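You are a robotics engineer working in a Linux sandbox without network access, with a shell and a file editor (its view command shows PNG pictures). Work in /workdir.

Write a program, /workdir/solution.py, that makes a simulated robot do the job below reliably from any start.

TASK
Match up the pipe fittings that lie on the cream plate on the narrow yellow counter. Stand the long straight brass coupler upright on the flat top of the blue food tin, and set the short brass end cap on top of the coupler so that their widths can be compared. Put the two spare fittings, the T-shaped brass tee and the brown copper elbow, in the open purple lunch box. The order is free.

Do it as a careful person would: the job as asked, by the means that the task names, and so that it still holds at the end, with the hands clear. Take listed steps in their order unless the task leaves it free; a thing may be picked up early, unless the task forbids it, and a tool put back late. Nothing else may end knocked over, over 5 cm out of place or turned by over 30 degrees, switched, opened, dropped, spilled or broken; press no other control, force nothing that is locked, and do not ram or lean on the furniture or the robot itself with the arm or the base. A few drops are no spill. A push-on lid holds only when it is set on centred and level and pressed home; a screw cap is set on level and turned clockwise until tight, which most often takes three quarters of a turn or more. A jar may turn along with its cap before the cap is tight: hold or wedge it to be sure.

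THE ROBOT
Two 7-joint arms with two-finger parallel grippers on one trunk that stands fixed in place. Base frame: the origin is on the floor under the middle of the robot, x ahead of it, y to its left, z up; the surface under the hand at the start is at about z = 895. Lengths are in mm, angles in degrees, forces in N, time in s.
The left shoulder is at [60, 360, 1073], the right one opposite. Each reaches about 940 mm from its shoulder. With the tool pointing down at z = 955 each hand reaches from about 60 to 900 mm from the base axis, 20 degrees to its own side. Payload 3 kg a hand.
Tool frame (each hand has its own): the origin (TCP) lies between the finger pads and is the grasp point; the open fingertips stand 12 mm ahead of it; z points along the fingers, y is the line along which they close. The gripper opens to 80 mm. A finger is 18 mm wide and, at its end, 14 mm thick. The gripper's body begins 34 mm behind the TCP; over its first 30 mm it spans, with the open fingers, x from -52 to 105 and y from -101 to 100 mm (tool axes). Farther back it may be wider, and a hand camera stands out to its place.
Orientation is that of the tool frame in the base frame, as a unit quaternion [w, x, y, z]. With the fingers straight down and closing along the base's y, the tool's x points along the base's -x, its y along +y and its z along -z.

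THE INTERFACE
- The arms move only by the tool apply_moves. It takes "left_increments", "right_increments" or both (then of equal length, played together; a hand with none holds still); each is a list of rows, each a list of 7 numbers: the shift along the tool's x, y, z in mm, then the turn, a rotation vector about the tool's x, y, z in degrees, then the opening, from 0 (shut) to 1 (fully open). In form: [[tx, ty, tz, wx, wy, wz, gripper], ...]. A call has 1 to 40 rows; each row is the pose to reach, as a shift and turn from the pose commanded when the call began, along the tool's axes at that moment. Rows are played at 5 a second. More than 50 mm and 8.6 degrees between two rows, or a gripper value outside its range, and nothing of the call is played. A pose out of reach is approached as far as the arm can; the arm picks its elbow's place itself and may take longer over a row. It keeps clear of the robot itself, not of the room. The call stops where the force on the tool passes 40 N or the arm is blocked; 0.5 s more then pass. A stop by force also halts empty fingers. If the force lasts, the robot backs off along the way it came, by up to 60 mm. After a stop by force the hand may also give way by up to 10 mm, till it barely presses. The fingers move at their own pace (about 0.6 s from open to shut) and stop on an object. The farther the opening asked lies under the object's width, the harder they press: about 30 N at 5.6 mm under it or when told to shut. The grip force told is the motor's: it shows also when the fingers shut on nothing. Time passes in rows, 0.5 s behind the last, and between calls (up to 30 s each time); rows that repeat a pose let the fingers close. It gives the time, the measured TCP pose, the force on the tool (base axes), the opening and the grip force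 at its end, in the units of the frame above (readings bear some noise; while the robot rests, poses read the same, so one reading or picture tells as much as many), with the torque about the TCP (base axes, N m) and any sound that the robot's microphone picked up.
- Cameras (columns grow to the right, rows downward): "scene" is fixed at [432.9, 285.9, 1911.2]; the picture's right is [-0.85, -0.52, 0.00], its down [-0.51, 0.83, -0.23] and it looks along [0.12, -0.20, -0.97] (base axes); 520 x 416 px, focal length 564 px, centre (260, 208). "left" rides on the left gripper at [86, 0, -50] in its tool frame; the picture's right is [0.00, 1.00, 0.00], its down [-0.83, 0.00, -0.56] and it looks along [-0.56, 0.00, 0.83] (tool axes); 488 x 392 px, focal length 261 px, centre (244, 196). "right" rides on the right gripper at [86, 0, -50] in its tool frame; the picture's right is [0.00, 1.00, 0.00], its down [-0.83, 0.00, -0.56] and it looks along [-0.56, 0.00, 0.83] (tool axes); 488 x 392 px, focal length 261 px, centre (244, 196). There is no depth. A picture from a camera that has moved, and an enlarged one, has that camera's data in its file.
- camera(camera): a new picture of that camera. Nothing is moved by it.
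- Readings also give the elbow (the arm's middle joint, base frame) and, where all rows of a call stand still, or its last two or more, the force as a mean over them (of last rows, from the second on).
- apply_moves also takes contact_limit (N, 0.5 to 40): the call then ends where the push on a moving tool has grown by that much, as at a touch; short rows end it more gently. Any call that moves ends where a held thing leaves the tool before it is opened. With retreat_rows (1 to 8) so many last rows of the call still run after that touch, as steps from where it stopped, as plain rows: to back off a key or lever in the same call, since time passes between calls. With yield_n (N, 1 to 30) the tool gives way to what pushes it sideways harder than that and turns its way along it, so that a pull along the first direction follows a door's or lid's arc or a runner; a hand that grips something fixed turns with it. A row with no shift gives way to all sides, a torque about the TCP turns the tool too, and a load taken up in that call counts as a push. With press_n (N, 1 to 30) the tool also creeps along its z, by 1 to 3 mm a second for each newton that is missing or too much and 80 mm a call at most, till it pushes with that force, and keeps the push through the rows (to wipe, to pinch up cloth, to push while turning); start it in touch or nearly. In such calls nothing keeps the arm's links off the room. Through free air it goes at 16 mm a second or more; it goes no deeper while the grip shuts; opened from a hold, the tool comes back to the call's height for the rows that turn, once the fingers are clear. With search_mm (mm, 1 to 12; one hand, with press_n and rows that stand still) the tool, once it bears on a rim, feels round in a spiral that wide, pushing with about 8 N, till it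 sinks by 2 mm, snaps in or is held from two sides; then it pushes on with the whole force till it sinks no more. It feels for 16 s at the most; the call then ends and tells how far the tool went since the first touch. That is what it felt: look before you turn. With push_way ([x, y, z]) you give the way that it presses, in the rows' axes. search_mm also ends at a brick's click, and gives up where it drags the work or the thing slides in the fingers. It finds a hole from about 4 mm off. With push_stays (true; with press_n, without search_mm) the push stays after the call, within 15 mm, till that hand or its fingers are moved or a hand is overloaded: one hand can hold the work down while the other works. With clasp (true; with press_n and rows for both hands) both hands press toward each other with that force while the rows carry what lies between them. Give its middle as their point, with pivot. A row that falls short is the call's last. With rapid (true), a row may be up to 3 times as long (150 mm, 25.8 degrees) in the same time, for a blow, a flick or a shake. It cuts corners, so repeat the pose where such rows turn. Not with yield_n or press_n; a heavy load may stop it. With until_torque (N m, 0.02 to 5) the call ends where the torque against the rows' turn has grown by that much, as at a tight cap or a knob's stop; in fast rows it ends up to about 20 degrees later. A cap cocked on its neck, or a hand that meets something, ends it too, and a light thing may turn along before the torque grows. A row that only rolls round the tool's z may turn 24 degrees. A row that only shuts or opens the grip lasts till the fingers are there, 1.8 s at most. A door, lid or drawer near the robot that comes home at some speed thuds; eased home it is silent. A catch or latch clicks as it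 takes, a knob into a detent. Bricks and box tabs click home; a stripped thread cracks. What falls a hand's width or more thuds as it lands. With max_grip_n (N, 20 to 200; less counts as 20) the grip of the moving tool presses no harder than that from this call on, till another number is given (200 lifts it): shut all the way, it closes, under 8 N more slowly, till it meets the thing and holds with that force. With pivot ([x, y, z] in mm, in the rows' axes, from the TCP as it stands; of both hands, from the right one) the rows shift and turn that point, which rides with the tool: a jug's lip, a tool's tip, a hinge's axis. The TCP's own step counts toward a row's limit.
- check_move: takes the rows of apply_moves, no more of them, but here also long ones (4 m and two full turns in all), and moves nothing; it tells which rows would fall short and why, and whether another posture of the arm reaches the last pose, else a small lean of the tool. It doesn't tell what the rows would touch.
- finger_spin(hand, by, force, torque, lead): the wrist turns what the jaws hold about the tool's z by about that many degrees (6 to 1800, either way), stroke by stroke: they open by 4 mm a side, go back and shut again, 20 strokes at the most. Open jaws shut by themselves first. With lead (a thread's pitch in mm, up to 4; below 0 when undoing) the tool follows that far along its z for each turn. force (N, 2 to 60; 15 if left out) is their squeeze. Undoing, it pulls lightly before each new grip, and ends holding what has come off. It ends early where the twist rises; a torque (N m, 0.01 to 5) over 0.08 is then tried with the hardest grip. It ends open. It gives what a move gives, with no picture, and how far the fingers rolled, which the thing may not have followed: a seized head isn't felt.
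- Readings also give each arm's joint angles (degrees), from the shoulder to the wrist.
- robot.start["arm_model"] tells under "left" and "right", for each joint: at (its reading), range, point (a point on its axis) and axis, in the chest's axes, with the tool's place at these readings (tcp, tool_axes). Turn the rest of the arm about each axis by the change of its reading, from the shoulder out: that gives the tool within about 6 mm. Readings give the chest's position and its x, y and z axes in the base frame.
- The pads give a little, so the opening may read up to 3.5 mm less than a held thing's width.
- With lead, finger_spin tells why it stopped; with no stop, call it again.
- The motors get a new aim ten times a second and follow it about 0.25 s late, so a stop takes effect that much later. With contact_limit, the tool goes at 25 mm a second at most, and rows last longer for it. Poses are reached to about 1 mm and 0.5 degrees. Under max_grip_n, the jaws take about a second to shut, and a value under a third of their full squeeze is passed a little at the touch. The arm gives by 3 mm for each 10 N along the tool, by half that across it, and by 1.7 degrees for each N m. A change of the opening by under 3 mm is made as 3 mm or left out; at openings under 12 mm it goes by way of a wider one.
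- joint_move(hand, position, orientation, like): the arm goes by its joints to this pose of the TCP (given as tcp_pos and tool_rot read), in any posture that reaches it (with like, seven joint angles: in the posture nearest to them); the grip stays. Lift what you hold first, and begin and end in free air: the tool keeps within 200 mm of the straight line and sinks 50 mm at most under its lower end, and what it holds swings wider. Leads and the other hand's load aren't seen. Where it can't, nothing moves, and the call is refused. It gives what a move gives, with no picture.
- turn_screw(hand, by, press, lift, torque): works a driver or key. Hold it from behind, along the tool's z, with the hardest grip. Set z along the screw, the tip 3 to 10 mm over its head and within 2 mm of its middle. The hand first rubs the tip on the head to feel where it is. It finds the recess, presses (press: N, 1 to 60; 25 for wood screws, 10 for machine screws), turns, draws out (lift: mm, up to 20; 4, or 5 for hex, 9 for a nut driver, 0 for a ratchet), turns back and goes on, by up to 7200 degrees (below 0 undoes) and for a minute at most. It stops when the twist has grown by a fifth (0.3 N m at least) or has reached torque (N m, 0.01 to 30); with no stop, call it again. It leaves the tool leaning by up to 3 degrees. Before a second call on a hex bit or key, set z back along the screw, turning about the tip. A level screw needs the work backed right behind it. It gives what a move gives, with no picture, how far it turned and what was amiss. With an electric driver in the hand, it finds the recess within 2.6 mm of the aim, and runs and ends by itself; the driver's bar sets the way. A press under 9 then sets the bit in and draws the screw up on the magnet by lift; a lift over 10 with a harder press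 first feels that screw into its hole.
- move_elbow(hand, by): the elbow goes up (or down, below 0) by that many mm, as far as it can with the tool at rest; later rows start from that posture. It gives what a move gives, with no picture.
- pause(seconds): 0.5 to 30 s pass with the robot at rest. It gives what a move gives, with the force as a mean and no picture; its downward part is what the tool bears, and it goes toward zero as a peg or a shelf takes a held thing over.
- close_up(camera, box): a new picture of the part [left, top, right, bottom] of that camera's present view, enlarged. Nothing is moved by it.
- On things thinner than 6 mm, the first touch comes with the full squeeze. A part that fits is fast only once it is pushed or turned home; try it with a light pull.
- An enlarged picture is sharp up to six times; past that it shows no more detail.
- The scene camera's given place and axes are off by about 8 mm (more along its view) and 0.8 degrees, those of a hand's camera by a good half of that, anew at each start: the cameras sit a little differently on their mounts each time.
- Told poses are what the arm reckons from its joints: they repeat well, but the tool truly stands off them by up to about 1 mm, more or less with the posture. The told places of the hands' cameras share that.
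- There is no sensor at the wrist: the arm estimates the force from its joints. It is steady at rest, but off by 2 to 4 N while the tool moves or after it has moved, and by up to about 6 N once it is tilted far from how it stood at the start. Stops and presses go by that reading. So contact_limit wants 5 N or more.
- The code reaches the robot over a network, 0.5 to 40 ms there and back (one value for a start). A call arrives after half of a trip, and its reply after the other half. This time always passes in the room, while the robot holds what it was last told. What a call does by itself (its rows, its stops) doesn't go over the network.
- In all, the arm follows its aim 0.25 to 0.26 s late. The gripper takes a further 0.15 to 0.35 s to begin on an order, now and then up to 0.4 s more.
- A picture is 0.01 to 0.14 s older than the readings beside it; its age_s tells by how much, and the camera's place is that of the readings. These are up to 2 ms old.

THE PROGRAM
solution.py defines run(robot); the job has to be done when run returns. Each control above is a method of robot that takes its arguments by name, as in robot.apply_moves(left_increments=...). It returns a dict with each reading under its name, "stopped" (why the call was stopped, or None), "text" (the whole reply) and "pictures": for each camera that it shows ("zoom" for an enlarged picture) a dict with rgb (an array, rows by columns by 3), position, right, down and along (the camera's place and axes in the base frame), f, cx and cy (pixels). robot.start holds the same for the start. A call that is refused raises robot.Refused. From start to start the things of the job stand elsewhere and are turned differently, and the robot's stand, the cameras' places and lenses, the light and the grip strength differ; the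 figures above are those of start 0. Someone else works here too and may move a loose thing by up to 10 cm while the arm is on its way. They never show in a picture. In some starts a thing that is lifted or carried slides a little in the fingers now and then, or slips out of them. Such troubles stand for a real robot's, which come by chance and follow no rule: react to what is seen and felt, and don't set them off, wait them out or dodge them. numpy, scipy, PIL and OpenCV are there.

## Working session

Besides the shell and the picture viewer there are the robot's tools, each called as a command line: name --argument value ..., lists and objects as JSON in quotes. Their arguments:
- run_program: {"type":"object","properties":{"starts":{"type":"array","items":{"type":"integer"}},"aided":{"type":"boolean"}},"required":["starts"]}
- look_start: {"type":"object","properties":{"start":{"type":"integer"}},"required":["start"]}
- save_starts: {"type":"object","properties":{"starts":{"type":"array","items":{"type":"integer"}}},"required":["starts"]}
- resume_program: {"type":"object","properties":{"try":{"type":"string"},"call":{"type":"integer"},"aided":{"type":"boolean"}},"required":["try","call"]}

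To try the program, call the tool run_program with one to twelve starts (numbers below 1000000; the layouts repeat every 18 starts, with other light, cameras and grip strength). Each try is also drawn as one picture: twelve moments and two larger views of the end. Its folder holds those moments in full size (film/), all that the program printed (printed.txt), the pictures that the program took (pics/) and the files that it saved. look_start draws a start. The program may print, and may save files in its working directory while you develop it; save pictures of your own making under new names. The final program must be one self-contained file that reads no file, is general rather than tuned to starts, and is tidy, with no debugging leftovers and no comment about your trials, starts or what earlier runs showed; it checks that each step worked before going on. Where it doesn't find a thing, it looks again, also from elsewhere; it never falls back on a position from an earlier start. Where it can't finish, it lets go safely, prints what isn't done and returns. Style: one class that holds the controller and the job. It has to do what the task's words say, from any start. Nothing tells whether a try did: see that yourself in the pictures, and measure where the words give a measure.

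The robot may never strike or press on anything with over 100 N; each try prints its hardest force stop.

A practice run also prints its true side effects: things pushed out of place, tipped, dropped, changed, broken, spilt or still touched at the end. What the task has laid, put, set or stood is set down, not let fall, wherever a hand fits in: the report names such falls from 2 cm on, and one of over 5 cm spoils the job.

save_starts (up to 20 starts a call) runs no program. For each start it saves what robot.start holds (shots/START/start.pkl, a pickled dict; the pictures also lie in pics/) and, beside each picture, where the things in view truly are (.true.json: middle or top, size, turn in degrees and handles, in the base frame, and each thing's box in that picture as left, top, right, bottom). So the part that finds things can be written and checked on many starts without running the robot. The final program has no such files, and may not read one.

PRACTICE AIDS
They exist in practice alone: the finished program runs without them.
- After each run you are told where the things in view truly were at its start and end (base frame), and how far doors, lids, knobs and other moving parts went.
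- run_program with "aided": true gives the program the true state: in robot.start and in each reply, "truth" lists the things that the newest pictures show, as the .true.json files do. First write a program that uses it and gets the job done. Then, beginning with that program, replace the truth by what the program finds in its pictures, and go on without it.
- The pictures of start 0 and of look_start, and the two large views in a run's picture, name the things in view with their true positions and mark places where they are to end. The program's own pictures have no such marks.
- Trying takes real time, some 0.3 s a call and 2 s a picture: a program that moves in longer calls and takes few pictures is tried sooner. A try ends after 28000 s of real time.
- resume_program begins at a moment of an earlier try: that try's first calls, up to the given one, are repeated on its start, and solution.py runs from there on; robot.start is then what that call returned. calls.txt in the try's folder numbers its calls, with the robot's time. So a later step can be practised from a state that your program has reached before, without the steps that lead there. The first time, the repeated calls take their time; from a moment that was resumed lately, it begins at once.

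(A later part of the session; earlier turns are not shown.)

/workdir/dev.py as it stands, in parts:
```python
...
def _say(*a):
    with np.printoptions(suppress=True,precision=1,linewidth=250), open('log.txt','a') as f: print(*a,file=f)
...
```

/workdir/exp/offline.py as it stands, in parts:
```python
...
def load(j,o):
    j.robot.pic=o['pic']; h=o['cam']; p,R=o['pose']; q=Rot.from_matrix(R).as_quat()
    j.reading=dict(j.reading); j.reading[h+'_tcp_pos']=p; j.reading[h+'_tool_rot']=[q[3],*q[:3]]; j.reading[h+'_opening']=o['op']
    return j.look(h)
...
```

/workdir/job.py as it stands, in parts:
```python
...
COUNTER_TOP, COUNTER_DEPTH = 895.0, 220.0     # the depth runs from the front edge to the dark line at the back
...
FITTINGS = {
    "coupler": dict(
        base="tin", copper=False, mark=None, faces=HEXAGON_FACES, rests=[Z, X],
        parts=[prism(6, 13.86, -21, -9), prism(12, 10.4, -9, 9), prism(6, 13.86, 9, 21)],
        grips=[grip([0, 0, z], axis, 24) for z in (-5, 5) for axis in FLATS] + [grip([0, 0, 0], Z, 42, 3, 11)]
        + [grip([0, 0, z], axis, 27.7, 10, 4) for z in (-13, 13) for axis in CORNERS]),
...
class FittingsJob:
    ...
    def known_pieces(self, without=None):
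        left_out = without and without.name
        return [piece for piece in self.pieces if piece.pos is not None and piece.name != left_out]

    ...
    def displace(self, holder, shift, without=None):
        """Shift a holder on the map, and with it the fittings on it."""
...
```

run_program --starts '[5114,55,66,67,68,69,70,71,72,73,74,75]' --aided true

```text
start 5114: the program ran to its end; ended at 170 s after 223 calls; force stops 0; side effects: none; picture: runs/025_start5114/film.png
truly, at the start (base frame, mm): pipe coupler middle [715.0, -10.0, 921.0], turned 0.0 degrees; food tin middle [635.0, -362.0, 945.0], turned -2.0 degrees; pipe cap middle [635.0, -10.0, 909.0], turned 2.0 degrees; pipe tee middle [648.0, -78.0, 911.0], turned 0.0 degrees; lunch box middle [689.0, 287.0, 919.0], turned -85.0 degrees; pipe elbow middle [711.0, -80.0, 909.0], turned 0.0 degrees; left hutch door middle [826.0, 97.0, 1199.0], slid to 0.0 (shut 0.0, open 500.0); enamel plate middle [674.0, -50.0, 907.0], turned 0.0 degrees; dish paste tub middle [755.0, 462.0, 968.0], turned -70.0 degrees; right hutch door middle [815.0, -468.0, 1199.0], slid to 0.0 (shut 0.0, open 500.0)
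truly, at the end (base frame, mm): pipe coupler middle [634.0, -362.0, 1016.0], turned 30.0 degrees; food tin middle [635.0, -362.0, 945.0], turned -2.0 degrees; pipe cap middle [633.0, -362.0, 1046.0], turned 30.0 degrees; pipe tee middle [728.0, 291.0, 910.0], turned 0.0 degrees; lunch box middle [689.0, 287.0, 919.0], turned -85.0 degrees; pipe elbow middle [655.0, 283.0, 908.0], turned -45.0 degrees; right hutch door middle [815.0, -468.0, 1199.0], slid to 0.0 (shut 0.0, open 500.0); dish paste tub middle [755.0, 462.0, 968.0], turned -70.0 degrees; left hutch door middle [826.0, 97.0, 1199.0], slid to 0.0 (shut 0.0, open 500.0); water carboy middle [674.0, -665.0, 1110.0], turned -75.0 degrees; enamel plate middle [674.0, -50.0, 907.0], turned 0.0 degrees; dish soap bottle middle [835.0, 488.0, 1026.0], turned 0.0 degrees
truly, parts that move: left hutch door slides from 0 (shut) to 500 (open) mm: 0 at the start, 0 to 0 on the way, 0 at the end; right hutch door slides from 0 (shut) to 500 (open) mm: 0 at the start, 0 to 0 on the way, 0 at the end; counter drawer slides from 0 (shut) to 312 (open) mm: 45 at the start, 45 to 45 on the way, 45 at the end
Done: the coupler stands on the tin with the cap on it; the tee and the elbow are in the box.
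calls 223 time 169.7

start 55: the program ran to its end; ended at 175 s after 229 calls; force stops 0; side effects: none; picture: runs/025_start55/film.png
truly, at the start (base frame, mm): pipe coupler middle [715.0, -10.0, 921.0], turned 0.0 degrees; food tin middle [736.0, -274.0, 945.0], turned 135.0 degrees; pipe cap middle [635.0, -10.0, 909.0], turned 2.0 degrees; pipe tee middle [648.0, -78.0, 911.0], turned 0.0 degrees; lunch box middle [682.0, 259.0, 919.0], turned -20.0 degrees; pipe elbow middle [711.0, -80.0, 909.0], turned 0.0 degrees; left hutch door middle [826.0, 97.0, 1199.0], slid to 0.0 (shut 0.0, open 500.0); dish paste tub middle [755.0, 462.0, 968.0], turned -70.0 degrees; dish soap bottle middle [835.0, 488.0, 1026.0], turned 0.0 degrees; right hutch door middle [815.0, -468.0, 1199.0], slid to 0.0 (shut 0.0, open 500.0); enamel plate middle [674.0, -50.0, 907.0], turned 0.0 degrees
truly, at the end (base frame, mm): pipe coupler middle [737.0, -274.0, 1016.0], turned 31.0 degrees; food tin middle [736.0, -274.0, 945.0], turned 135.0 degrees; pipe cap middle [736.0, -274.0, 1046.0], turned -30.0 degrees; pipe tee middle [670.0, 225.0, 910.0], turned 30.0 degrees; lunch box middle [682.0, 259.0, 919.0], turned -19.0 degrees; pipe elbow middle [688.0, 280.0, 908.0], turned -15.0 degrees; right hutch door middle [815.0, -468.0, 1199.0], slid to 0.0 (shut 0.0, open 500.0); dish paste tub middle [755.0, 462.0, 968.0], turned -70.0 degrees; left hutch door middle [826.0, 97.0, 1199.0], slid to 0.0 (shut 0.0, open 500.0); water carboy middle [674.0, -665.0, 1110.0], turned -75.0 degrees; enamel plate middle [674.0, -50.0, 907.0], turned 0.0 degrees; dish soap bottle middle [835.0, 488.0, 1026.0], turned 0.0 degrees
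truly, parts that move: left hutch door slides from 0 (shut) to 500 (open) mm: 0 at the start, 0 to 0 on the way, 0 at the end; right hutch door slides from 0 (shut) to 500 (open) mm: 0 at the start, 0 to 0 on the way, 0 at the end; counter drawer slides from 0 (shut) to 312 (open) mm: 45 at the start, 45 to 45 on the way, 45 at the end
Done: the coupler stands on the tin with the cap on it; the tee and the elbow are in the box.
calls 229 time 175.2

start 66: the program ran to its end; ended at 176 s after 225 calls; force stops 0; side effects: none; picture: runs/025_start66/film.png
truly, at the start (base frame, mm): pipe coupler middle [715.0, 40.0, 921.0], turned 0.0 degrees; food tin middle [679.0, -237.0, 945.0], turned 144.0 degrees; pipe cap middle [635.0, 40.0, 909.0], turned 2.0 degrees; pipe tee middle [648.0, -28.0, 911.0], turned 0.0 degrees; lunch box middle [720.0, 277.0, 919.0], turned -5.0 degrees; pipe elbow middle [711.0, -30.0, 909.0], turned 0.0 degrees; right hutch door middle [815.0, -418.0, 1199.0], slid to 0.0 (shut 0.0, open 500.0); left hutch door middle [826.0, 147.0, 1199.0], slid to 0.0 (shut 0.0, open 500.0); shelf cloth middle [851.0, -124.0, 1506.0], its own corners [[786.0, -185.0, 1438.0], [957.0, -191.0, 1521.0], [964.0, -70.0, 1521.0], [790.0, -66.0, 1443.0]], 80% lying open; enamel plate middle [674.0, 0.0, 907.0], turned 0.0 degrees; rolled apron middle [906.0, -136.0, 1546.0], turned 3.0 degrees
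truly, at the end (base frame, mm): pipe coupler middle [679.0, -237.0, 1016.0], turned 30.0 degrees; food tin middle [679.0, -237.0, 945.0], turned 144.0 degrees; pipe cap middle [679.0, -237.0, 1046.0], turned 30.0 degrees; pipe tee middle [719.0, 254.0, 910.0], turned 0.0 degrees; lunch box middle [720.0, 277.0, 919.0], turned -5.0 degrees; pipe elbow middle [715.0, 302.0, 908.0], turned -105.0 degrees; right hutch door middle [815.0, -418.0, 1199.0], slid to 0.0 (shut 0.0, open 500.0); left hutch door middle [826.0, 147.0, 1199.0], slid to 0.0 (shut 0.0, open 500.0); water carboy middle [674.0, -615.0, 1110.0], turned -75.0 degrees; dish paste tub middle [755.0, 512.0, 968.0], turned -70.0 degrees
truly, parts that move: right hutch door slides from 0 (shut) to 500 (open) mm: 0 at the start, 0 to 0 on the way, 0 at the end; left hutch door slides from 0 (shut) to 500 (open) mm: 0 at the start, 0 to 0 on the way, 0 at the end; counter drawer slides from 0 (shut) to 312 (open) mm: 45 at the start, 45 to 45 on the way, 45 at the end
Done: the coupler stands on the tin with the cap on it; the tee and the elbow are in the box.
calls 225 time 176.1

start 67: the program ran to its end; ended at 166 s after 220 calls; force stops 0; side effects: none; picture: runs/025_start67/film.png
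truly, at the start (base frame, mm): pipe coupler middle [765.0, 40.0, 921.0], turned 0.0 degrees; food tin middle [704.0, -223.0, 945.0], turned -109.0 degrees; pipe cap middle [685.0, 40.0, 909.0], turned 2.0 degrees; pipe tee middle [698.0, -28.0, 911.0], turned 0.0 degrees; lunch box middle [685.0, 261.0, 920.0], turned -31.0 degrees; pipe elbow middle [761.0, -30.0, 909.0], turned 0.0 degrees; right hutch door middle [865.0, -418.0, 1199.0], slid to 0.0 (shut 0.0, open 500.0); left hutch door middle [876.0, 147.0, 1199.0], slid to 0.0 (shut 0.0, open 500.0); dish paste tub middle [805.0, 512.0, 968.0], turned -70.0 degrees; water carboy middle [724.0, -615.0, 1110.0], turned -75.0 degrees; dish soap bottle middle [885.0, 538.0, 1026.0], turned 0.0 degrees; enamel plate middle [724.0, 0.0, 907.0], turned 0.0 degrees; shelf cloth middle [901.0, -124.0, 1506.0], its own corners [[836.0, -185.0, 1438.0], [1007.0, -191.0, 1521.0], [1014.0, -70.0, 1521.0], [840.0, -66.0, 1443.0]], 80% lying open
truly, at the end (base frame, mm): pipe coupler middle [704.0, -223.0, 1016.0], turned -30.0 degrees; food tin middle [704.0, -223.0, 945.0], turned -109.0 degrees; pipe cap middle [703.0, -223.0, 1046.0], turned 30.0 degrees; pipe tee middle [702.0, 290.0, 910.0], turned 15.0 degrees; lunch box middle [685.0, 261.0, 920.0], turned -31.0 degrees; pipe elbow middle [666.0, 231.0, 909.0], turned 15.0 degrees; right hutch door middle [865.0, -418.0, 1199.0], slid to 0.0 (shut 0.0, open 500.0); water carboy middle [724.0, -615.0, 1110.0], turned -75.0 degrees; left hutch door middle [876.0, 147.0, 1199.0], slid to 0.0 (shut 0.0, open 500.0); dish paste tub middle [805.0, 512.0, 968.0], turned -70.0 degrees
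truly, parts that move: right hutch door slides from 0 (shut) to 500 (open) mm: 0 at the start, 0 to 0 on the way, 0 at the end; left hutch door slides from 0 (shut) to 500 (open) mm: 0 at the start, 0 to 0 on the way, 0 at the end; counter drawer slides from 0 (shut) to 312 (open) mm: 45 at the start, 45 to 45 on the way, 45 at the end
Done: the coupler stands on the tin with the cap on it; the tee and the elbow are in the box.
calls 220 time 165.8

start 68: the program ran to its end; ended at 178 s after 233 calls; force stops 0; side effects: none; picture: runs/025_start68/film.png
truly, at the start (base frame, mm): pipe coupler middle [665.0, -10.0, 921.0], turned 0.0 degrees; food tin middle [627.0, -331.0, 945.0], turned -37.0 degrees; pipe cap middle [585.0, -10.0, 909.0], turned 2.0 degrees; pipe tee middle [598.0, -78.0, 911.0], turned 0.0 degrees; lunch box middle [586.0, 236.0, 919.0], turned -3.0 degrees; pipe elbow middle [661.0, -80.0, 909.0], turned 0.0 degrees; left hutch door middle [776.0, 97.0, 1199.0], slid to 0.0 (shut 0.0, open 500.0); dish paste tub middle [705.0, 462.0, 968.0], turned -70.0 degrees; right hutch door middle [765.0, -468.0, 1199.0], slid to 0.0 (shut 0.0, open 500.0); dish soap bottle middle [785.0, 488.0, 1026.0], turned 0.0 degrees; enamel plate middle [624.0, -50.0, 907.0], turned 0.0 degrees; shelf cloth middle [801.0, -174.0, 1506.0], its own corners [[736.0, -235.0, 1438.0], [907.0, -241.0, 1521.0], [914.0, -120.0, 1521.0], [740.0, -116.0, 1443.0]], 80% lying open
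truly, at the end (base frame, mm): pipe coupler middle [628.0, -331.0, 1016.0], turned -30.0 degrees; food tin middle [627.0, -331.0, 945.0], turned -37.0 degrees; pipe cap middle [627.0, -331.0, 1046.0], turned 30.0 degrees; pipe tee middle [585.0, 213.0, 910.0], turned -15.0 degrees; lunch box middle [586.0, 236.0, 919.0], turned -3.0 degrees; pipe elbow middle [588.0, 273.0, 908.0], turned -45.0 degrees; right hutch door middle [765.0, -468.0, 1199.0], slid to 0.0 (shut 0.0, open 500.0); dish paste tub middle [705.0, 462.0, 968.0], turned -70.0 degrees; left hutch door middle [776.0, 97.0, 1199.0], slid to 0.0 (shut 0.0, open 500.0); dish soap bottle middle [785.0, 488.0, 1026.0], turned 0.0 degrees; water carboy middle [624.0, -665.0, 1110.0], turned -75.0 degrees; enamel plate middle [624.0, -50.0, 907.0], turned 0.0 degrees
truly, parts that move: left hutch door slides from 0 (shut) to 500 (open) mm: 0 at the start, 0 to 0 on the way, 0 at the end; right hutch door slides from 0 (shut) to 500 (open) mm: 0 at the start, 0 to 0 on the way, 0 at the end; counter drawer slides from 0 (shut) to 312 (open) mm: 45 at the start, 45 to 45 on the way, 45 at the end
Done: the coupler stands on the tin with the cap on it; the tee and the elbow are in the box.
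calls 233 time 178.3

start 69: the program ran to its end; ended at 174 s after 225 calls; force stops 0; side effects: none; picture: runs/025_start69/film.png
truly, at the start (base frame, mm): pipe coupler middle [765.0, 90.0, 921.0], turned 0.0 degrees; food tin middle [735.0, -171.0, 945.0], turned 4.0 degrees; pipe cap middle [685.0, 90.0, 909.0], turned 2.0 degrees; pipe tee middle [698.0, 22.0, 911.0], turned 0.0 degrees; lunch box middle [716.0, 288.0, 919.0], turned 56.0 degrees; pipe elbow middle [761.0, 20.0, 909.0], turned 0.0 degrees; left hutch door middle [876.0, 197.0, 1199.0], slid to 0.0 (shut 0.0, open 500.0); right hutch door middle [865.0, -368.0, 1199.0], slid to 0.0 (shut 0.0, open 500.0); dish paste tub middle [805.0, 562.0, 968.0], turned -70.0 degrees; dish soap bottle middle [885.0, 588.0, 1026.0], turned 0.0 degrees; enamel plate middle [724.0, 50.0, 907.0], turned 0.0 degrees; water carboy middle [724.0, -565.0, 1110.0], turned -75.0 degrees
truly, at the end (base frame, mm): pipe coupler middle [734.0, -171.0, 1016.0], turned -31.0 degrees; food tin middle [735.0, -171.0, 945.0], turned 4.0 degrees; pipe cap middle [732.0, -171.0, 1046.0], turned 30.0 degrees; pipe tee middle [744.0, 269.0, 910.0], turned 15.0 degrees; lunch box middle [716.0, 288.0, 919.0], turned 56.0 degrees; pipe elbow middle [684.0, 308.0, 908.0], turned 0.0 degrees; water carboy middle [724.0, -565.0, 1110.0], turned -75.0 degrees; right hutch door middle [865.0, -368.0, 1199.0], slid to 0.0 (shut 0.0, open 500.0); left hutch door middle [876.0, 197.0, 1199.0], slid to 0.0 (shut 0.0, open 500.0)
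truly, parts that move: left hutch door slides from 0 (shut) to 500 (open) mm: 0 at the start, 0 to 0 on the way, 0 at the end; right hutch door slides from 0 (shut) to 500 (open) mm: 0 at the start, 0 to 0 on the way, 0 at the end; counter drawer slides from 0 (shut) to 312 (open) mm: 45 at the start, 45 to 45 on the way, 45 at the end
Done: the coupler stands on the tin with the cap on it; the tee and the elbow are in the box.
calls 225 time 174.2

start 70: the program ran to its end; ended at 176 s after 230 calls; force stops 0; side effects: none; picture: runs/025_start70/film.png
truly, at the start (base frame, mm): pipe coupler middle [765.0, 40.0, 921.0], turned 0.0 degrees; food tin middle [696.0, -324.0, 945.0], turned 1.0 degrees; pipe cap middle [685.0, 40.0, 909.0], turned 2.0 degrees; pipe tee middle [698.0, -28.0, 911.0], turned 0.0 degrees; lunch box middle [667.0, 246.0, 920.0], turned 8.0 degrees; pipe elbow middle [761.0, -30.0, 909.0], turned 0.0 degrees; left hutch door middle [876.0, 147.0, 1199.0], slid to 0.0 (shut 0.0, open 500.0); right hutch door middle [865.0, -418.0, 1199.0], slid to 0.0 (shut 0.0, open 500.0); enamel plate middle [724.0, 0.0, 907.0], turned 0.0 degrees; water carboy middle [724.0, -615.0, 1110.0], turned -75.0 degrees; dish paste tub middle [805.0, 512.0, 968.0], turned -70.0 degrees
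truly, at the end (base frame, mm): pipe coupler middle [698.0, -324.0, 1016.0], turned -30.0 degrees; food tin middle [696.0, -324.0, 945.0], turned 1.0 degrees; pipe cap middle [698.0, -324.0, 1046.0], turned 30.0 degrees; pipe tee middle [670.0, 220.0, 911.0], turned 6.0 degrees; lunch box middle [667.0, 246.0, 920.0], turned 8.0 degrees; pipe elbow middle [662.0, 282.0, 909.0], turned -30.0 degrees; right hutch door middle [865.0, -418.0, 1199.0], slid to 0.0 (shut 0.0, open 500.0); water carboy middle [724.0, -615.0, 1110.0], turned -75.0 degrees; left hutch door middle [876.0, 147.0, 1199.0], slid to 0.0 (shut 0.0, open 500.0); dish paste tub middle [805.0, 512.0, 968.0], turned -70.0 degrees
truly, parts that move: left hutch door slides from 0 (shut) to 500 (open) mm: 0 at the start, 0 to 0 on the way, 0 at the end; right hutch door slides from 0 (shut) to 500 (open) mm: 0 at the start, 0 to 0 on the way, 0 at the end; counter drawer slides from 0 (shut) to 312 (open) mm: 45 at the start, 45 to 45 on the way, 45 at the end
Done: the coupler stands on the tin with the cap on it; the tee and the elbow are in the box.
calls 230 time 175.5

start 71: the program ran to its end; ended at 173 s after 232 calls; force stops 0; side effects: none; picture: runs/025_start71/film.png
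truly, at the start (base frame, mm): pipe coupler middle [715.0, 90.0, 921.0], turned 0.0 degrees; food tin middle [608.0, -214.0, 945.0], turned 20.0 degrees; pipe cap middle [635.0, 90.0, 909.0], turned 2.0 degrees; pipe tee middle [648.0, 22.0, 911.0], turned 0.0 degrees; lunch box middle [670.0, 281.0, 919.0], turned 168.0 degrees; pipe elbow middle [711.0, 20.0, 909.0], turned 0.0 degrees; left hutch door middle [826.0, 197.0, 1199.0], slid to 0.0 (shut 0.0, open 500.0); right hutch door middle [815.0, -368.0, 1199.0], slid to 0.0 (shut 0.0, open 500.0); dish paste tub middle [755.0, 562.0, 968.0], turned -70.0 degrees; dish soap bottle middle [835.0, 588.0, 1026.0], turned 0.0 degrees; enamel plate middle [674.0, 50.0, 907.0], turned 0.0 degrees; shelf cloth middle [851.0, -74.0, 1506.0], its own corners [[786.0, -135.0, 1438.0], [957.0, -141.0, 1521.0], [964.0, -20.0, 1521.0], [790.0, -16.0, 1443.0]], 80% lying open
truly, at the end (base frame, mm): pipe coupler middle [608.0, -214.0, 1016.0], turned -31.0 degrees; food tin middle [608.0, -214.0, 945.0], turned 20.0 degrees; pipe cap middle [606.0, -213.0, 1046.0], turned -30.0 degrees; pipe tee middle [675.0, 308.0, 910.0], turned 0.0 degrees; lunch box middle [670.0, 281.0, 919.0], turned 168.0 degrees; pipe elbow middle [669.0, 244.0, 908.0], turned 15.0 degrees; right hutch door middle [815.0, -368.0, 1199.0], slid to 0.0 (shut 0.0, open 500.0); water carboy middle [674.0, -565.0, 1110.0], turned -75.0 degrees; left hutch door middle [826.0, 197.0, 1199.0], slid to 0.0 (shut 0.0, open 500.0); dish paste tub middle [755.0, 562.0, 968.0], turned -70.0 degrees; enamel plate middle [674.0, 50.0, 907.0], turned 0.0 degrees
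truly, parts that move: left hutch door slides from 0 (shut) to 500 (open) mm: 0 at the start, 0 to 0 on the way, 0 at the end; right hutch door slides from 0 (shut) to 500 (open) mm: 0 at the start, 0 to 0 on the way, 0 at the end; counter drawer slides from 0 (shut) to 312 (open) mm: 45 at the start, 45 to 45 on the way, 45 at the end
Done: the coupler stands on the tin with the cap on it; the tee and the elbow are in the box.
calls 232 time 172.8

start 72: the program ran to its end; ended at 173 s after 227 calls; force stops 0; side effects: none; picture: runs/025_start72/film.png
truly, at the start (base frame, mm): pipe coupler middle [715.0, 90.0, 921.0], turned 0.0 degrees; food tin middle [642.0, -164.0, 945.0], turned 24.0 degrees; pipe cap middle [635.0, 90.0, 909.0], turned 2.0 degrees; pipe tee middle [648.0, 22.0, 911.0], turned 0.0 degrees; lunch box middle [636.0, 416.0, 920.0], turned 93.0 degrees; pipe elbow middle [711.0, 20.0, 909.0], turned 0.0 degrees; right hutch door middle [815.0, -368.0, 1199.0], slid to 0.0 (shut 0.0, open 500.0); left hutch door middle [826.0, 197.0, 1199.0], slid to 0.0 (shut 0.0, open 500.0); water carboy middle [674.0, -565.0, 1110.0], turned -75.0 degrees; enamel plate middle [674.0, 50.0, 907.0], turned 0.0 degrees; dish paste tub middle [755.0, 562.0, 968.0], turned -70.0 degrees; dish soap bottle middle [835.0, 588.0, 1026.0], turned 0.0 degrees
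truly, at the end (base frame, mm): pipe coupler middle [643.0, -164.0, 1016.0], turned -30.0 degrees; food tin middle [642.0, -164.0, 945.0], turned 24.0 degrees; pipe cap middle [641.0, -163.0, 1046.0], turned 30.0 degrees; pipe tee middle [600.0, 415.0, 911.0], turned 45.0 degrees; lunch box middle [636.0, 416.0, 920.0], turned 93.0 degrees; pipe elbow middle [676.0, 418.0, 908.0], turned 0.0 degrees; right hutch door middle [815.0, -368.0, 1199.0], slid to 0.0 (shut 0.0, open 500.0); water carboy middle [674.0, -565.0, 1110.0], turned -75.0 degrees; left hutch door middle [826.0, 197.0, 1199.0], slid to 0.0 (shut 0.0, open 500.0); enamel plate middle [674.0, 50.0, 907.0], turned 0.0 degrees; dish paste tub middle [755.0, 562.0, 968.0], turned -70.0 degrees
truly, parts that move: right hutch door slides from 0 (shut) to 500 (open) mm: 0 at the start, 0 to 0 on the way, 0 at the end; left hutch door slides from 0 (shut) to 500 (open) mm: 0 at the start, 0 to 0 on the way, 0 at the end; counter drawer slides from 0 (shut) to 312 (open) mm: 45 at the start, 45 to 45 on the way, 45 at the end
Done: the coupler stands on the tin with the cap on it; the tee and the elbow are in the box.
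calls 227 time 173.4

start 73: the program ran to its end; ended at 180 s after 232 calls; force stops 0; side effects: none; picture: runs/025_start73/film.png
truly, at the start (base frame, mm): pipe coupler middle [715.0, -10.0, 921.0], turned 0.0 degrees; food tin middle [736.0, -274.0, 945.0], turned 135.0 degrees; pipe cap middle [635.0, -10.0, 909.0], turned 2.0 degrees; pipe tee middle [648.0, -78.0, 911.0], turned 0.0 degrees; lunch box middle [682.0, 259.0, 919.0], turned -20.0 degrees; pipe elbow middle [711.0, -80.0, 909.0], turned 0.0 degrees; left hutch door middle [826.0, 97.0, 1199.0], slid to 0.0 (shut 0.0, open 500.0); right hutch door middle [815.0, -468.0, 1199.0], slid to 0.0 (shut 0.0, open 500.0); enamel plate middle [674.0, -50.0, 907.0], turned 0.0 degrees; dish paste tub middle [755.0, 462.0, 968.0], turned -70.0 degrees; dish soap bottle middle [835.0, 488.0, 1026.0], turned 0.0 degrees; shelf cloth middle [851.0, -174.0, 1506.0], its own corners [[786.0, -235.0, 1438.0], [957.0, -241.0, 1521.0], [964.0, -120.0, 1521.0], [790.0, -116.0, 1443.0]], 80% lying open; water carboy middle [674.0, -665.0, 1110.0], turned -75.0 degrees
truly, at the end (base frame, mm): pipe coupler middle [737.0, -273.0, 1016.0], turned 30.0 degrees; food tin middle [736.0, -274.0, 945.0], turned 135.0 degrees; pipe cap middle [735.0, -273.0, 1046.0], turned 30.0 degrees; pipe tee middle [690.0, 285.0, 910.0], turned 0.0 degrees; lunch box middle [682.0, 259.0, 919.0], turned -19.0 degrees; pipe elbow middle [670.0, 224.0, 908.0], turned 46.0 degrees; right hutch door middle [815.0, -468.0, 1199.0], slid to 0.0 (shut 0.0, open 500.0); dish paste tub middle [755.0, 462.0, 968.0], turned -70.0 degrees; left hutch door middle [826.0, 97.0, 1199.0], slid to 0.0 (shut 0.0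, open 500.0); water carboy middle [674.0, -665.0, 1110.0], turned -75.0 degrees; enamel plate middle [674.0, -50.0, 907.0], turned 0.0 degrees; dish soap bottle middle [835.0, 488.0, 1026.0], turned 0.0 degrees
truly, parts that move: left hutch door slides from 0 (shut) to 500 (open) mm: 0 at the start, 0 to 0 on the way, 0 at the end; right hutch door slides from 0 (shut) to 500 (open) mm: 0 at the start, 0 to 0 on the way, 0 at the end; counter drawer slides from 0 (shut) to 312 (open) mm: 45 at the start, 45 to 45 on the way, 45 at the end
Done: the coupler stands on the tin with the cap on it; the tee and the elbow are in the box.
calls 232 time 179.5

start 74: the program ran to its end; ended at 188 s after 228 calls; force stops 0; side effects: none; picture: runs/025_start74/film.png
truly, at the start (base frame, mm): pipe coupler middle [715.0, -10.0, 921.0], turned 0.0 degrees; food tin middle [635.0, -362.0, 945.0], turned -2.0 degrees; pipe cap middle [635.0, -10.0, 909.0], turned 2.0 degrees; pipe tee middle [648.0, -78.0, 911.0], turned 0.0 degrees; lunch box middle [689.0, 287.0, 919.0], turned -85.0 degrees; pipe elbow middle [711.0, -80.0, 909.0], turned 0.0 degrees; left hutch door middle [826.0, 97.0, 1199.0], slid to 0.0 (shut 0.0, open 500.0); enamel plate middle [674.0, -50.0, 907.0], turned 0.0 degrees; right hutch door middle [815.0, -468.0, 1199.0], slid to 0.0 (shut 0.0, open 500.0); dish paste tub middle [755.0, 462.0, 968.0], turned -70.0 degrees
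truly, at the end (base frame, mm): pipe coupler middle [636.0, -362.0, 1016.0], turned 30.0 degrees; food tin middle [635.0, -362.0, 945.0], turned -2.0 degrees; pipe cap middle [634.0, -363.0, 1046.0], turned 30.0 degrees; pipe tee middle [650.0, 283.0, 910.0], turned 0.0 degrees; lunch box middle [689.0, 287.0, 919.0], turned -85.0 degrees; pipe elbow middle [725.0, 290.0, 908.0], turned -90.0 degrees; right hutch door middle [815.0, -468.0, 1199.0], slid to 0.0 (shut 0.0, open 500.0); dish paste tub middle [755.0, 462.0, 968.0], turned -70.0 degrees; left hutch door middle [826.0, 97.0, 1199.0], slid to 0.0 (shut 0.0, open 500.0); water carboy middle [674.0, -665.0, 1110.0], turned -75.0 degrees; enamel plate middle [674.0, -50.0, 907.0], turned 0.0 degrees; dish soap bottle middle [835.0, 488.0, 1026.0], turned 0.0 degrees
truly, parts that move: left hutch door slides from 0 (shut) to 500 (open) mm: 0 at the start, 0 to 0 on the way, 0 at the end; right hutch door slides from 0 (shut) to 500 (open) mm: 0 at the start, 0 to 0 on the way, 0 at the end; counter drawer slides from 0 (shut) to 312 (open) mm: 45 at the start, 45 to 45 on the way, 45 at the end
Done: the coupler stands on the tin with the cap on it; the tee and the elbow are in the box.
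calls 228 time 187.5

start 75: the program ran to its end; ended at 186 s after 230 calls; force stops 0; side effects: none; picture: runs/025_start75/film.png
truly, at the start (base frame, mm): pipe coupler middle [765.0, -10.0, 921.0], turned 0.0 degrees; food tin middle [739.0, -266.0, 945.0], turned 13.0 degrees; pipe cap middle [685.0, -10.0, 909.0], turned 2.0 degrees; pipe tee middle [698.0, -78.0, 911.0], turned 0.0 degrees; lunch box middle [690.0, 222.0, 919.0], turned -17.0 degrees; pipe elbow middle [761.0, -80.0, 909.0], turned 0.0 degrees; right hutch door middle [865.0, -468.0, 1199.0], slid to 0.0 (shut 0.0, open 500.0); enamel plate middle [724.0, -50.0, 907.0], turned 0.0 degrees; left hutch door middle [876.0, 97.0, 1199.0], slid to 0.0 (shut 0.0, open 500.0); water carboy middle [724.0, -665.0, 1110.0], turned -75.0 degrees
truly, at the end (base frame, mm): pipe coupler middle [739.0, -266.0, 1016.0], turned 30.0 degrees; food tin middle [739.0, -266.0, 945.0], turned 13.0 degrees; pipe cap middle [739.0, -266.0, 1046.0], turned 30.0 degrees; pipe tee middle [681.0, 193.0, 910.0], turned 30.0 degrees; lunch box middle [690.0, 222.0, 919.0], turned -17.0 degrees; pipe elbow middle [697.0, 250.0, 908.0], turned -15.0 degrees; right hutch door middle [865.0, -468.0, 1199.0], slid to 0.0 (shut 0.0, open 500.0); dish paste tub middle [805.0, 462.0, 968.0], turned -70.0 degrees
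truly, parts that move: right hutch door slides from 0 (shut) to 500 (open) mm: 0 at the start, 0 to 0 on the way, 0 at the end; left hutch door slides from 0 (shut) to 500 (open) mm: 0 at the start, 0 to 0 on the way, 0 at the end; counter drawer slides from 0 (shut) to 312 (open) mm: 45 at the start, 45 to 45 on the way, 45 at the end
Done: the coupler stands on the tin with the cap on it; the tee and the elbow are in the box.
calls 230 time 186.0
```

```bash
cd /workdir && python3 ev.py 025; cat ev.py; grep -h FAIL runs/01[2-6]_*/log.txt runs/02[45]_*/log.txt | sort | uniq -c | sort -rn | head -20; ls runs | sed 's/_.*//' | uniq -c | tr '\n' ' '
```

```text
025_start55 cour capr> capr teel> teel elbl> elbl
025_start66 cour capr> capr teel> teel elbl> elbl
025_start67 cour capr> capr teel> teel elbl> elbl
025_start68 cour capr> capr teel> teel elbl> elbl
025_start69 cour capr> capr teel> teel elbl> elbl
025_start70 cour capr> capr teel> teel elbl> elbl
025_start71 cour capr> capr teel> teel elbl> elbl
     slide elbow [ 0.1 -0.4  2.8] @204
025_start72 cour capr> capr teel> teel elbl> elbl
     slide cap [-0.2 -0.3  2.6] @88
025_start73 cour capr> capr teel> teel elbl> elbl
025_start74 cour capr> capr teel> teel elbl> elbl
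025_start75 cour capr> capr teel> teel elbl> elbl
     slide elbow [ 0.4 -0.4  4.3] @206
025_start5114 cour capr> capr teel> teel elbl> elbl
import sys,glob,re
import numpy as np
for d in sorted(glob.glob(f'/workdir/runs/{sys.argv[1]}_start*'),key=lambda s:int(s.split('start')[-1])):
    L=open(d+'/log.txt').read().split('\n'); out=[]; last=None
    for l in L:
        if l.startswith('FAIL') or 'passed its' in l or ("['" in l) or 'False' in l[:16] or (' stopped' in l and 'as was asked' not in l): out.append(l[:200])
        m=re.search(r'LOAD (\w+).*\[ *(\S+) +(\S+) +(\S+) *\] \|',l)
        if m:
            p=np.array([float(m.group(k)) for k in (2,3,4)])
            if last and last[0]==m.group(1) and np.linalg.norm(p-last[1])>2.5: out.append(f'slide {m.group(1)} {(p-last[1]).round(1)} @{l.split()[0]}')
            last=(m.group(1),p)
        if l.startswith('STEP'): last=None
        for m in re.finditer(r'(\w+)\[[^\]]*\](?:t\d+)?e\[([^\]]*)\]',l):
            e=np.array([float(x) for x in m.group(2).split()])
            if abs(e).max()>5.5 and 'SEE' in l: out.append(f'err {m.group(1)} {e} @{l.split()[0]}')
    print(d.split('/')[-1],' '.join(l.split()[1][:3]+l.split()[2][0]+('' if 'None' in l else '>') for l in L if l.startswith('WAY')))
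    for o in out[:int(sys.argv[2]) if len(sys.argv)>2 else 10]: print('    ',o)
     14 FAIL tee the fingers did not come round it
     13 FAIL elbow it lies where the hands cannot take it
     11 FAIL tee it slipped out of the fingers
     11 FAIL elbow it slipped out of the fingers
     11 FAIL coupler it slipped out of the fingers
     11 FAIL cap it is no longer where it was
     10 FAIL cap it slipped out of the fingers
      8 FAIL elbow it is no longer where it was
      6 FAIL elbow no way to set it down
      6 FAIL cap it lies where the hands cannot take it
      4 FAIL tee it does not stay in one place
      4 FAIL coupler it lies where the hands cannot take it
      3 FAIL elbow the fingers did not close on it squarely
      3 FAIL cap no way to set it down
      2 FAIL-NUDGE tee[746.2 214.4 912.2]t82e[ 9.2 -0.6 -2.8]T90 None
      2 FAIL-NUDGE elbow[750.8  99.9 910.6]t90e[ 0.8 -0.1 -0.4]T90 None
      2 FAIL-NUDGE elbow[749.3 162.3 913.7]t91e[0.3 0.3 0.7]T90 None
      2 FAIL tee the tee is not to be found
      2 FAIL tee it lies where the hands cannot take it
      2 FAIL elbow no way to take it
      1 002       6 003       1 004       1 005      12 006       2 007       3 008      10 009       4 010       5 011      12 012       6 013       5 014      12 015      12 016      10 024      12 025 
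```

View /workdir/runs/025_start74/film.png

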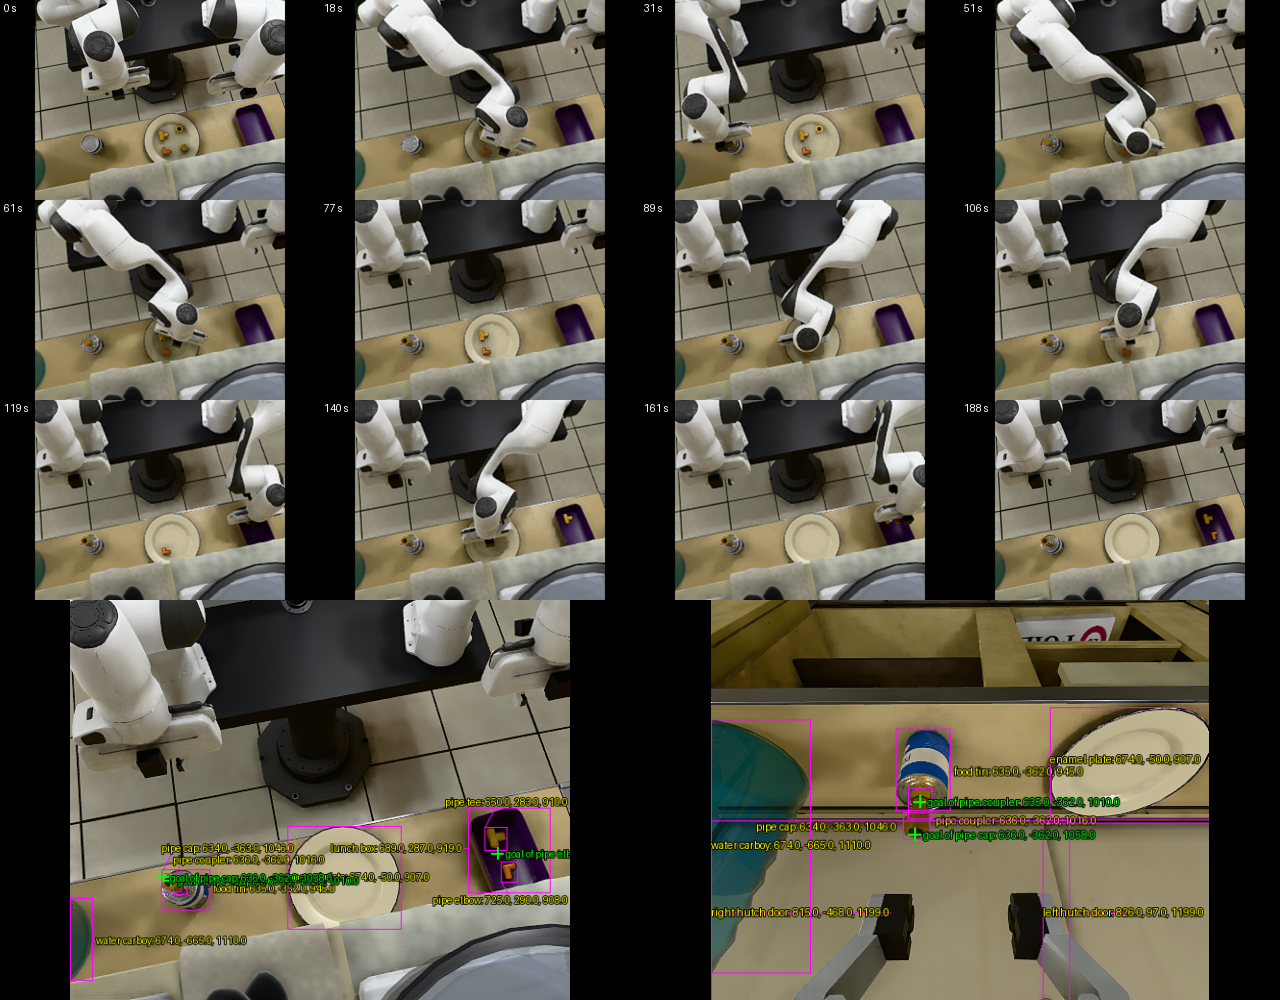

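```bash
cd /workdir && cat > exp/moved.py <<'E'
import sys,glob,pickle,numpy as np,os
sys.path.insert(0,'/workdir')
import job
sys.modules['solution']=job
for d in sorted(glob.glob('/workdir/runs/0*_start*')):
    if not os.path.exists(d+'/states.pkl'): continue
    R=[]
    with open(d+'/states.pkl','rb') as f:
        while True:
            try: R.append(pickle.load(f))
            except EOFError: break
    last={}
    for r in R:
        try: st=pickle.loads(r['state'])
        except Exception as e: print(d,e); break
        for n,t in r['truth'].items():
            if not any(k in n for k in ('pipe','tin','lunch','plate')): continue
            c=np.array(t['centre'],float)
            if n in last:
                c0,h0=last[n]
                held=st['load'] and st['load'].piece.name in n
                if np.linalg.norm(c-c0)>8 and not held and (h0==st['handlings'] or 'pipe' not in n): print(os.path.basename(d),r['call'],n,c0,c)
            last[n]=(c,st['handlings'])
E
python3 exp/moved.py | grep -v '^01[234]' | head -40; ls test_*.py; cat test_drop.py
```

```text
test_drop.py
test_tight.py


class Test(Dev):
    """Drops the load once per listed piece part of the way to its goal."""
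    def __init__(s, robot):
        super().__init__(robot)
        key = int(robot.start['right_tcp_pos'][0]*10+robot.start['left_tcp_pos'][1]*10)+SEED
        s.rng = np.random.default_rng(key)
        s.drops = set(DROPS)
    def put(s, stopover=None):
        name = s.load.piece.name
        if stopover is None and name in s.drops:
            s.drops.remove(name)
            h = s.load.hand; a = s.pose(h); base = s.things[s.load.piece.base].pos
            f = max(0, s.rng.uniform(-0.3, 0.9))
            p = a + np.r_[f * (base - a[:3])[:2], 0, 0, 0]; p[4] = 12
            p[2] = max(s.clear_height(h, [p], 20)[0], s.rng.uniform(950, 1030), 0 if f < 0.5 else (1040 if name in ("coupler", "cap") else 990))
            s.travel(h, s.within_bounds(h, p))
            _say('FAIL-TEST drop', name, s.pose(h))
            o = (s.reading[h + '_opening'] + 12) / 80
            s.robot.apply_moves(**{h + '_increments': [[0, 0, 0, 0, 0, 0, o]] * 3})
            s.play(h, [[0, 0, 0, 0, 0, 0, 0]] * 5)
        super().put(stopover)
DROPS = ['coupler', 'cap', 'tee', 'elbow']; SEED = 0
```

```bash
cd /workdir && python3 exp/moved.py | wc -l;  python3 exp/moved.py | head -20; ls runs/*/states.pkl | wc -l; grep -l "moved\|someone" runs/*/calls.txt runs/*/printed.txt | head; ls runs/025_start74; head -c 600 runs/025_start74/calls.txt
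```

```text
3
013_start15 215 lunch box [716. 288. 919.] [725. 279. 919.]
013_start8 270 lunch box [604. 245. 919.] [603. 253. 919.]
014_start8 216 lunch box [604. 245. 919.] [601. 255. 919.]
69
runs/011_start2/printed.txt
calls.txt
film
film.png
log.txt
pics
printed.txt
solution.py
states.pkl
1 1.4 s apply_moves
2 2.9 s apply_moves
3 2.9 s camera
4 4.3 s apply_moves
5 4.3 s camera
6 4.5 s camera
7 5.9 s apply_moves
8 5.9 s camera
9 7.3 s apply_moves
10 7.3 s camera
11 7.5 s camera
12 10.2 s apply_moves
13 10.2 s camera
14 10.2 s close_up
15 12.5 s camera
16 12.6 s check_move
17 12.7 s check_move
18 13.4 s check_move
19 13.4 s check_move
20 15.2 s apply_moves
21 15.2 s close_up
22 16.0 s apply_moves
23 17.9 s apply_moves
24 17.9 s close_up
25 19.1 s apply_moves
26 20.0 s apply_moves
27 20.0 s close_up
28 22.3 s apply_moves
29 25.5 s apply_moves
30 25.5 s camera
31 25.6 s close_up
32
```

```bash
cd /workdir && cat > test_move.py <<'E'


class Test(Dev):
    """Shifts the believed place of things as the arm sets off, as if they had been moved."""
    def __init__(s, robot):
        super().__init__(robot)
        s.rng = np.random.default_rng(int(robot.start['right_tcp_pos'][0]*10+robot.start['left_tcp_pos'][1]*10+robot.start['pictures']['left']['f']*100)+SEED)
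        s.todo = {(k, n) for k in ('pick', 'put') for n in FITTINGS}
        s.armed = None
    def fake(s, thing):
        for _ in range(200):
            a = s.rng.uniform(0, 2 * np.pi); d = s.rng.uniform(15, 100) * np.array([np.cos(a), np.sin(a), 0])
            p = thing.pos + d
            m = {'plate': 85, 'box': 60, 'tin': 35}.get(thing.name, 20)
            if not s.back - COUNTER_DEPTH + m < p[0] < s.back - m: continue
            if thing in s.pieces and np.linalg.norm((p - s.plate.pos)[:2]) > 58: continue
            if thing in s.pieces and any(np.linalg.norm((p - o.pos)[:2]) < 45 for o in s.known_pieces(thing)): continue
            if thing in s.holders and thing is not s.plate and abs(p[1] - s.plate.pos[1]) < 150: continue
            if not -s.ends[-1] + 60 < p[1] < s.ends[1] - 60: continue
            break
        else: return
        _say('FAIL-TEST belief', thing.name, d)
        if thing in s.holders:
            seen = [q.seen for q in s.pieces]; s.displace(thing, d)
            for q, v in zip(s.pieces, seen): q.seen = v
        else: thing.pos = p
    def choose_way(s, hand, piece):
        if ('pick', piece.name) in s.todo and s.rng.uniform() < 0.7:
            s.todo.remove(('pick', piece.name)); s.fake(s.plate if s.rng.uniform() < 0.35 else piece)
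        return super().choose_way(hand, piece)
    def put(s, stopover=None):
        name = s.load.piece.name
        if stopover is None and ('put', name) in s.todo:
            s.todo.remove(('put', name)); s.fake(s.box if s.load.piece.base == 'box' else s.tin)
        super().put(stopover)
SEED = 0
E
cat job.py dev.py test_move.py > solution.py
```

```text
(no output)
```

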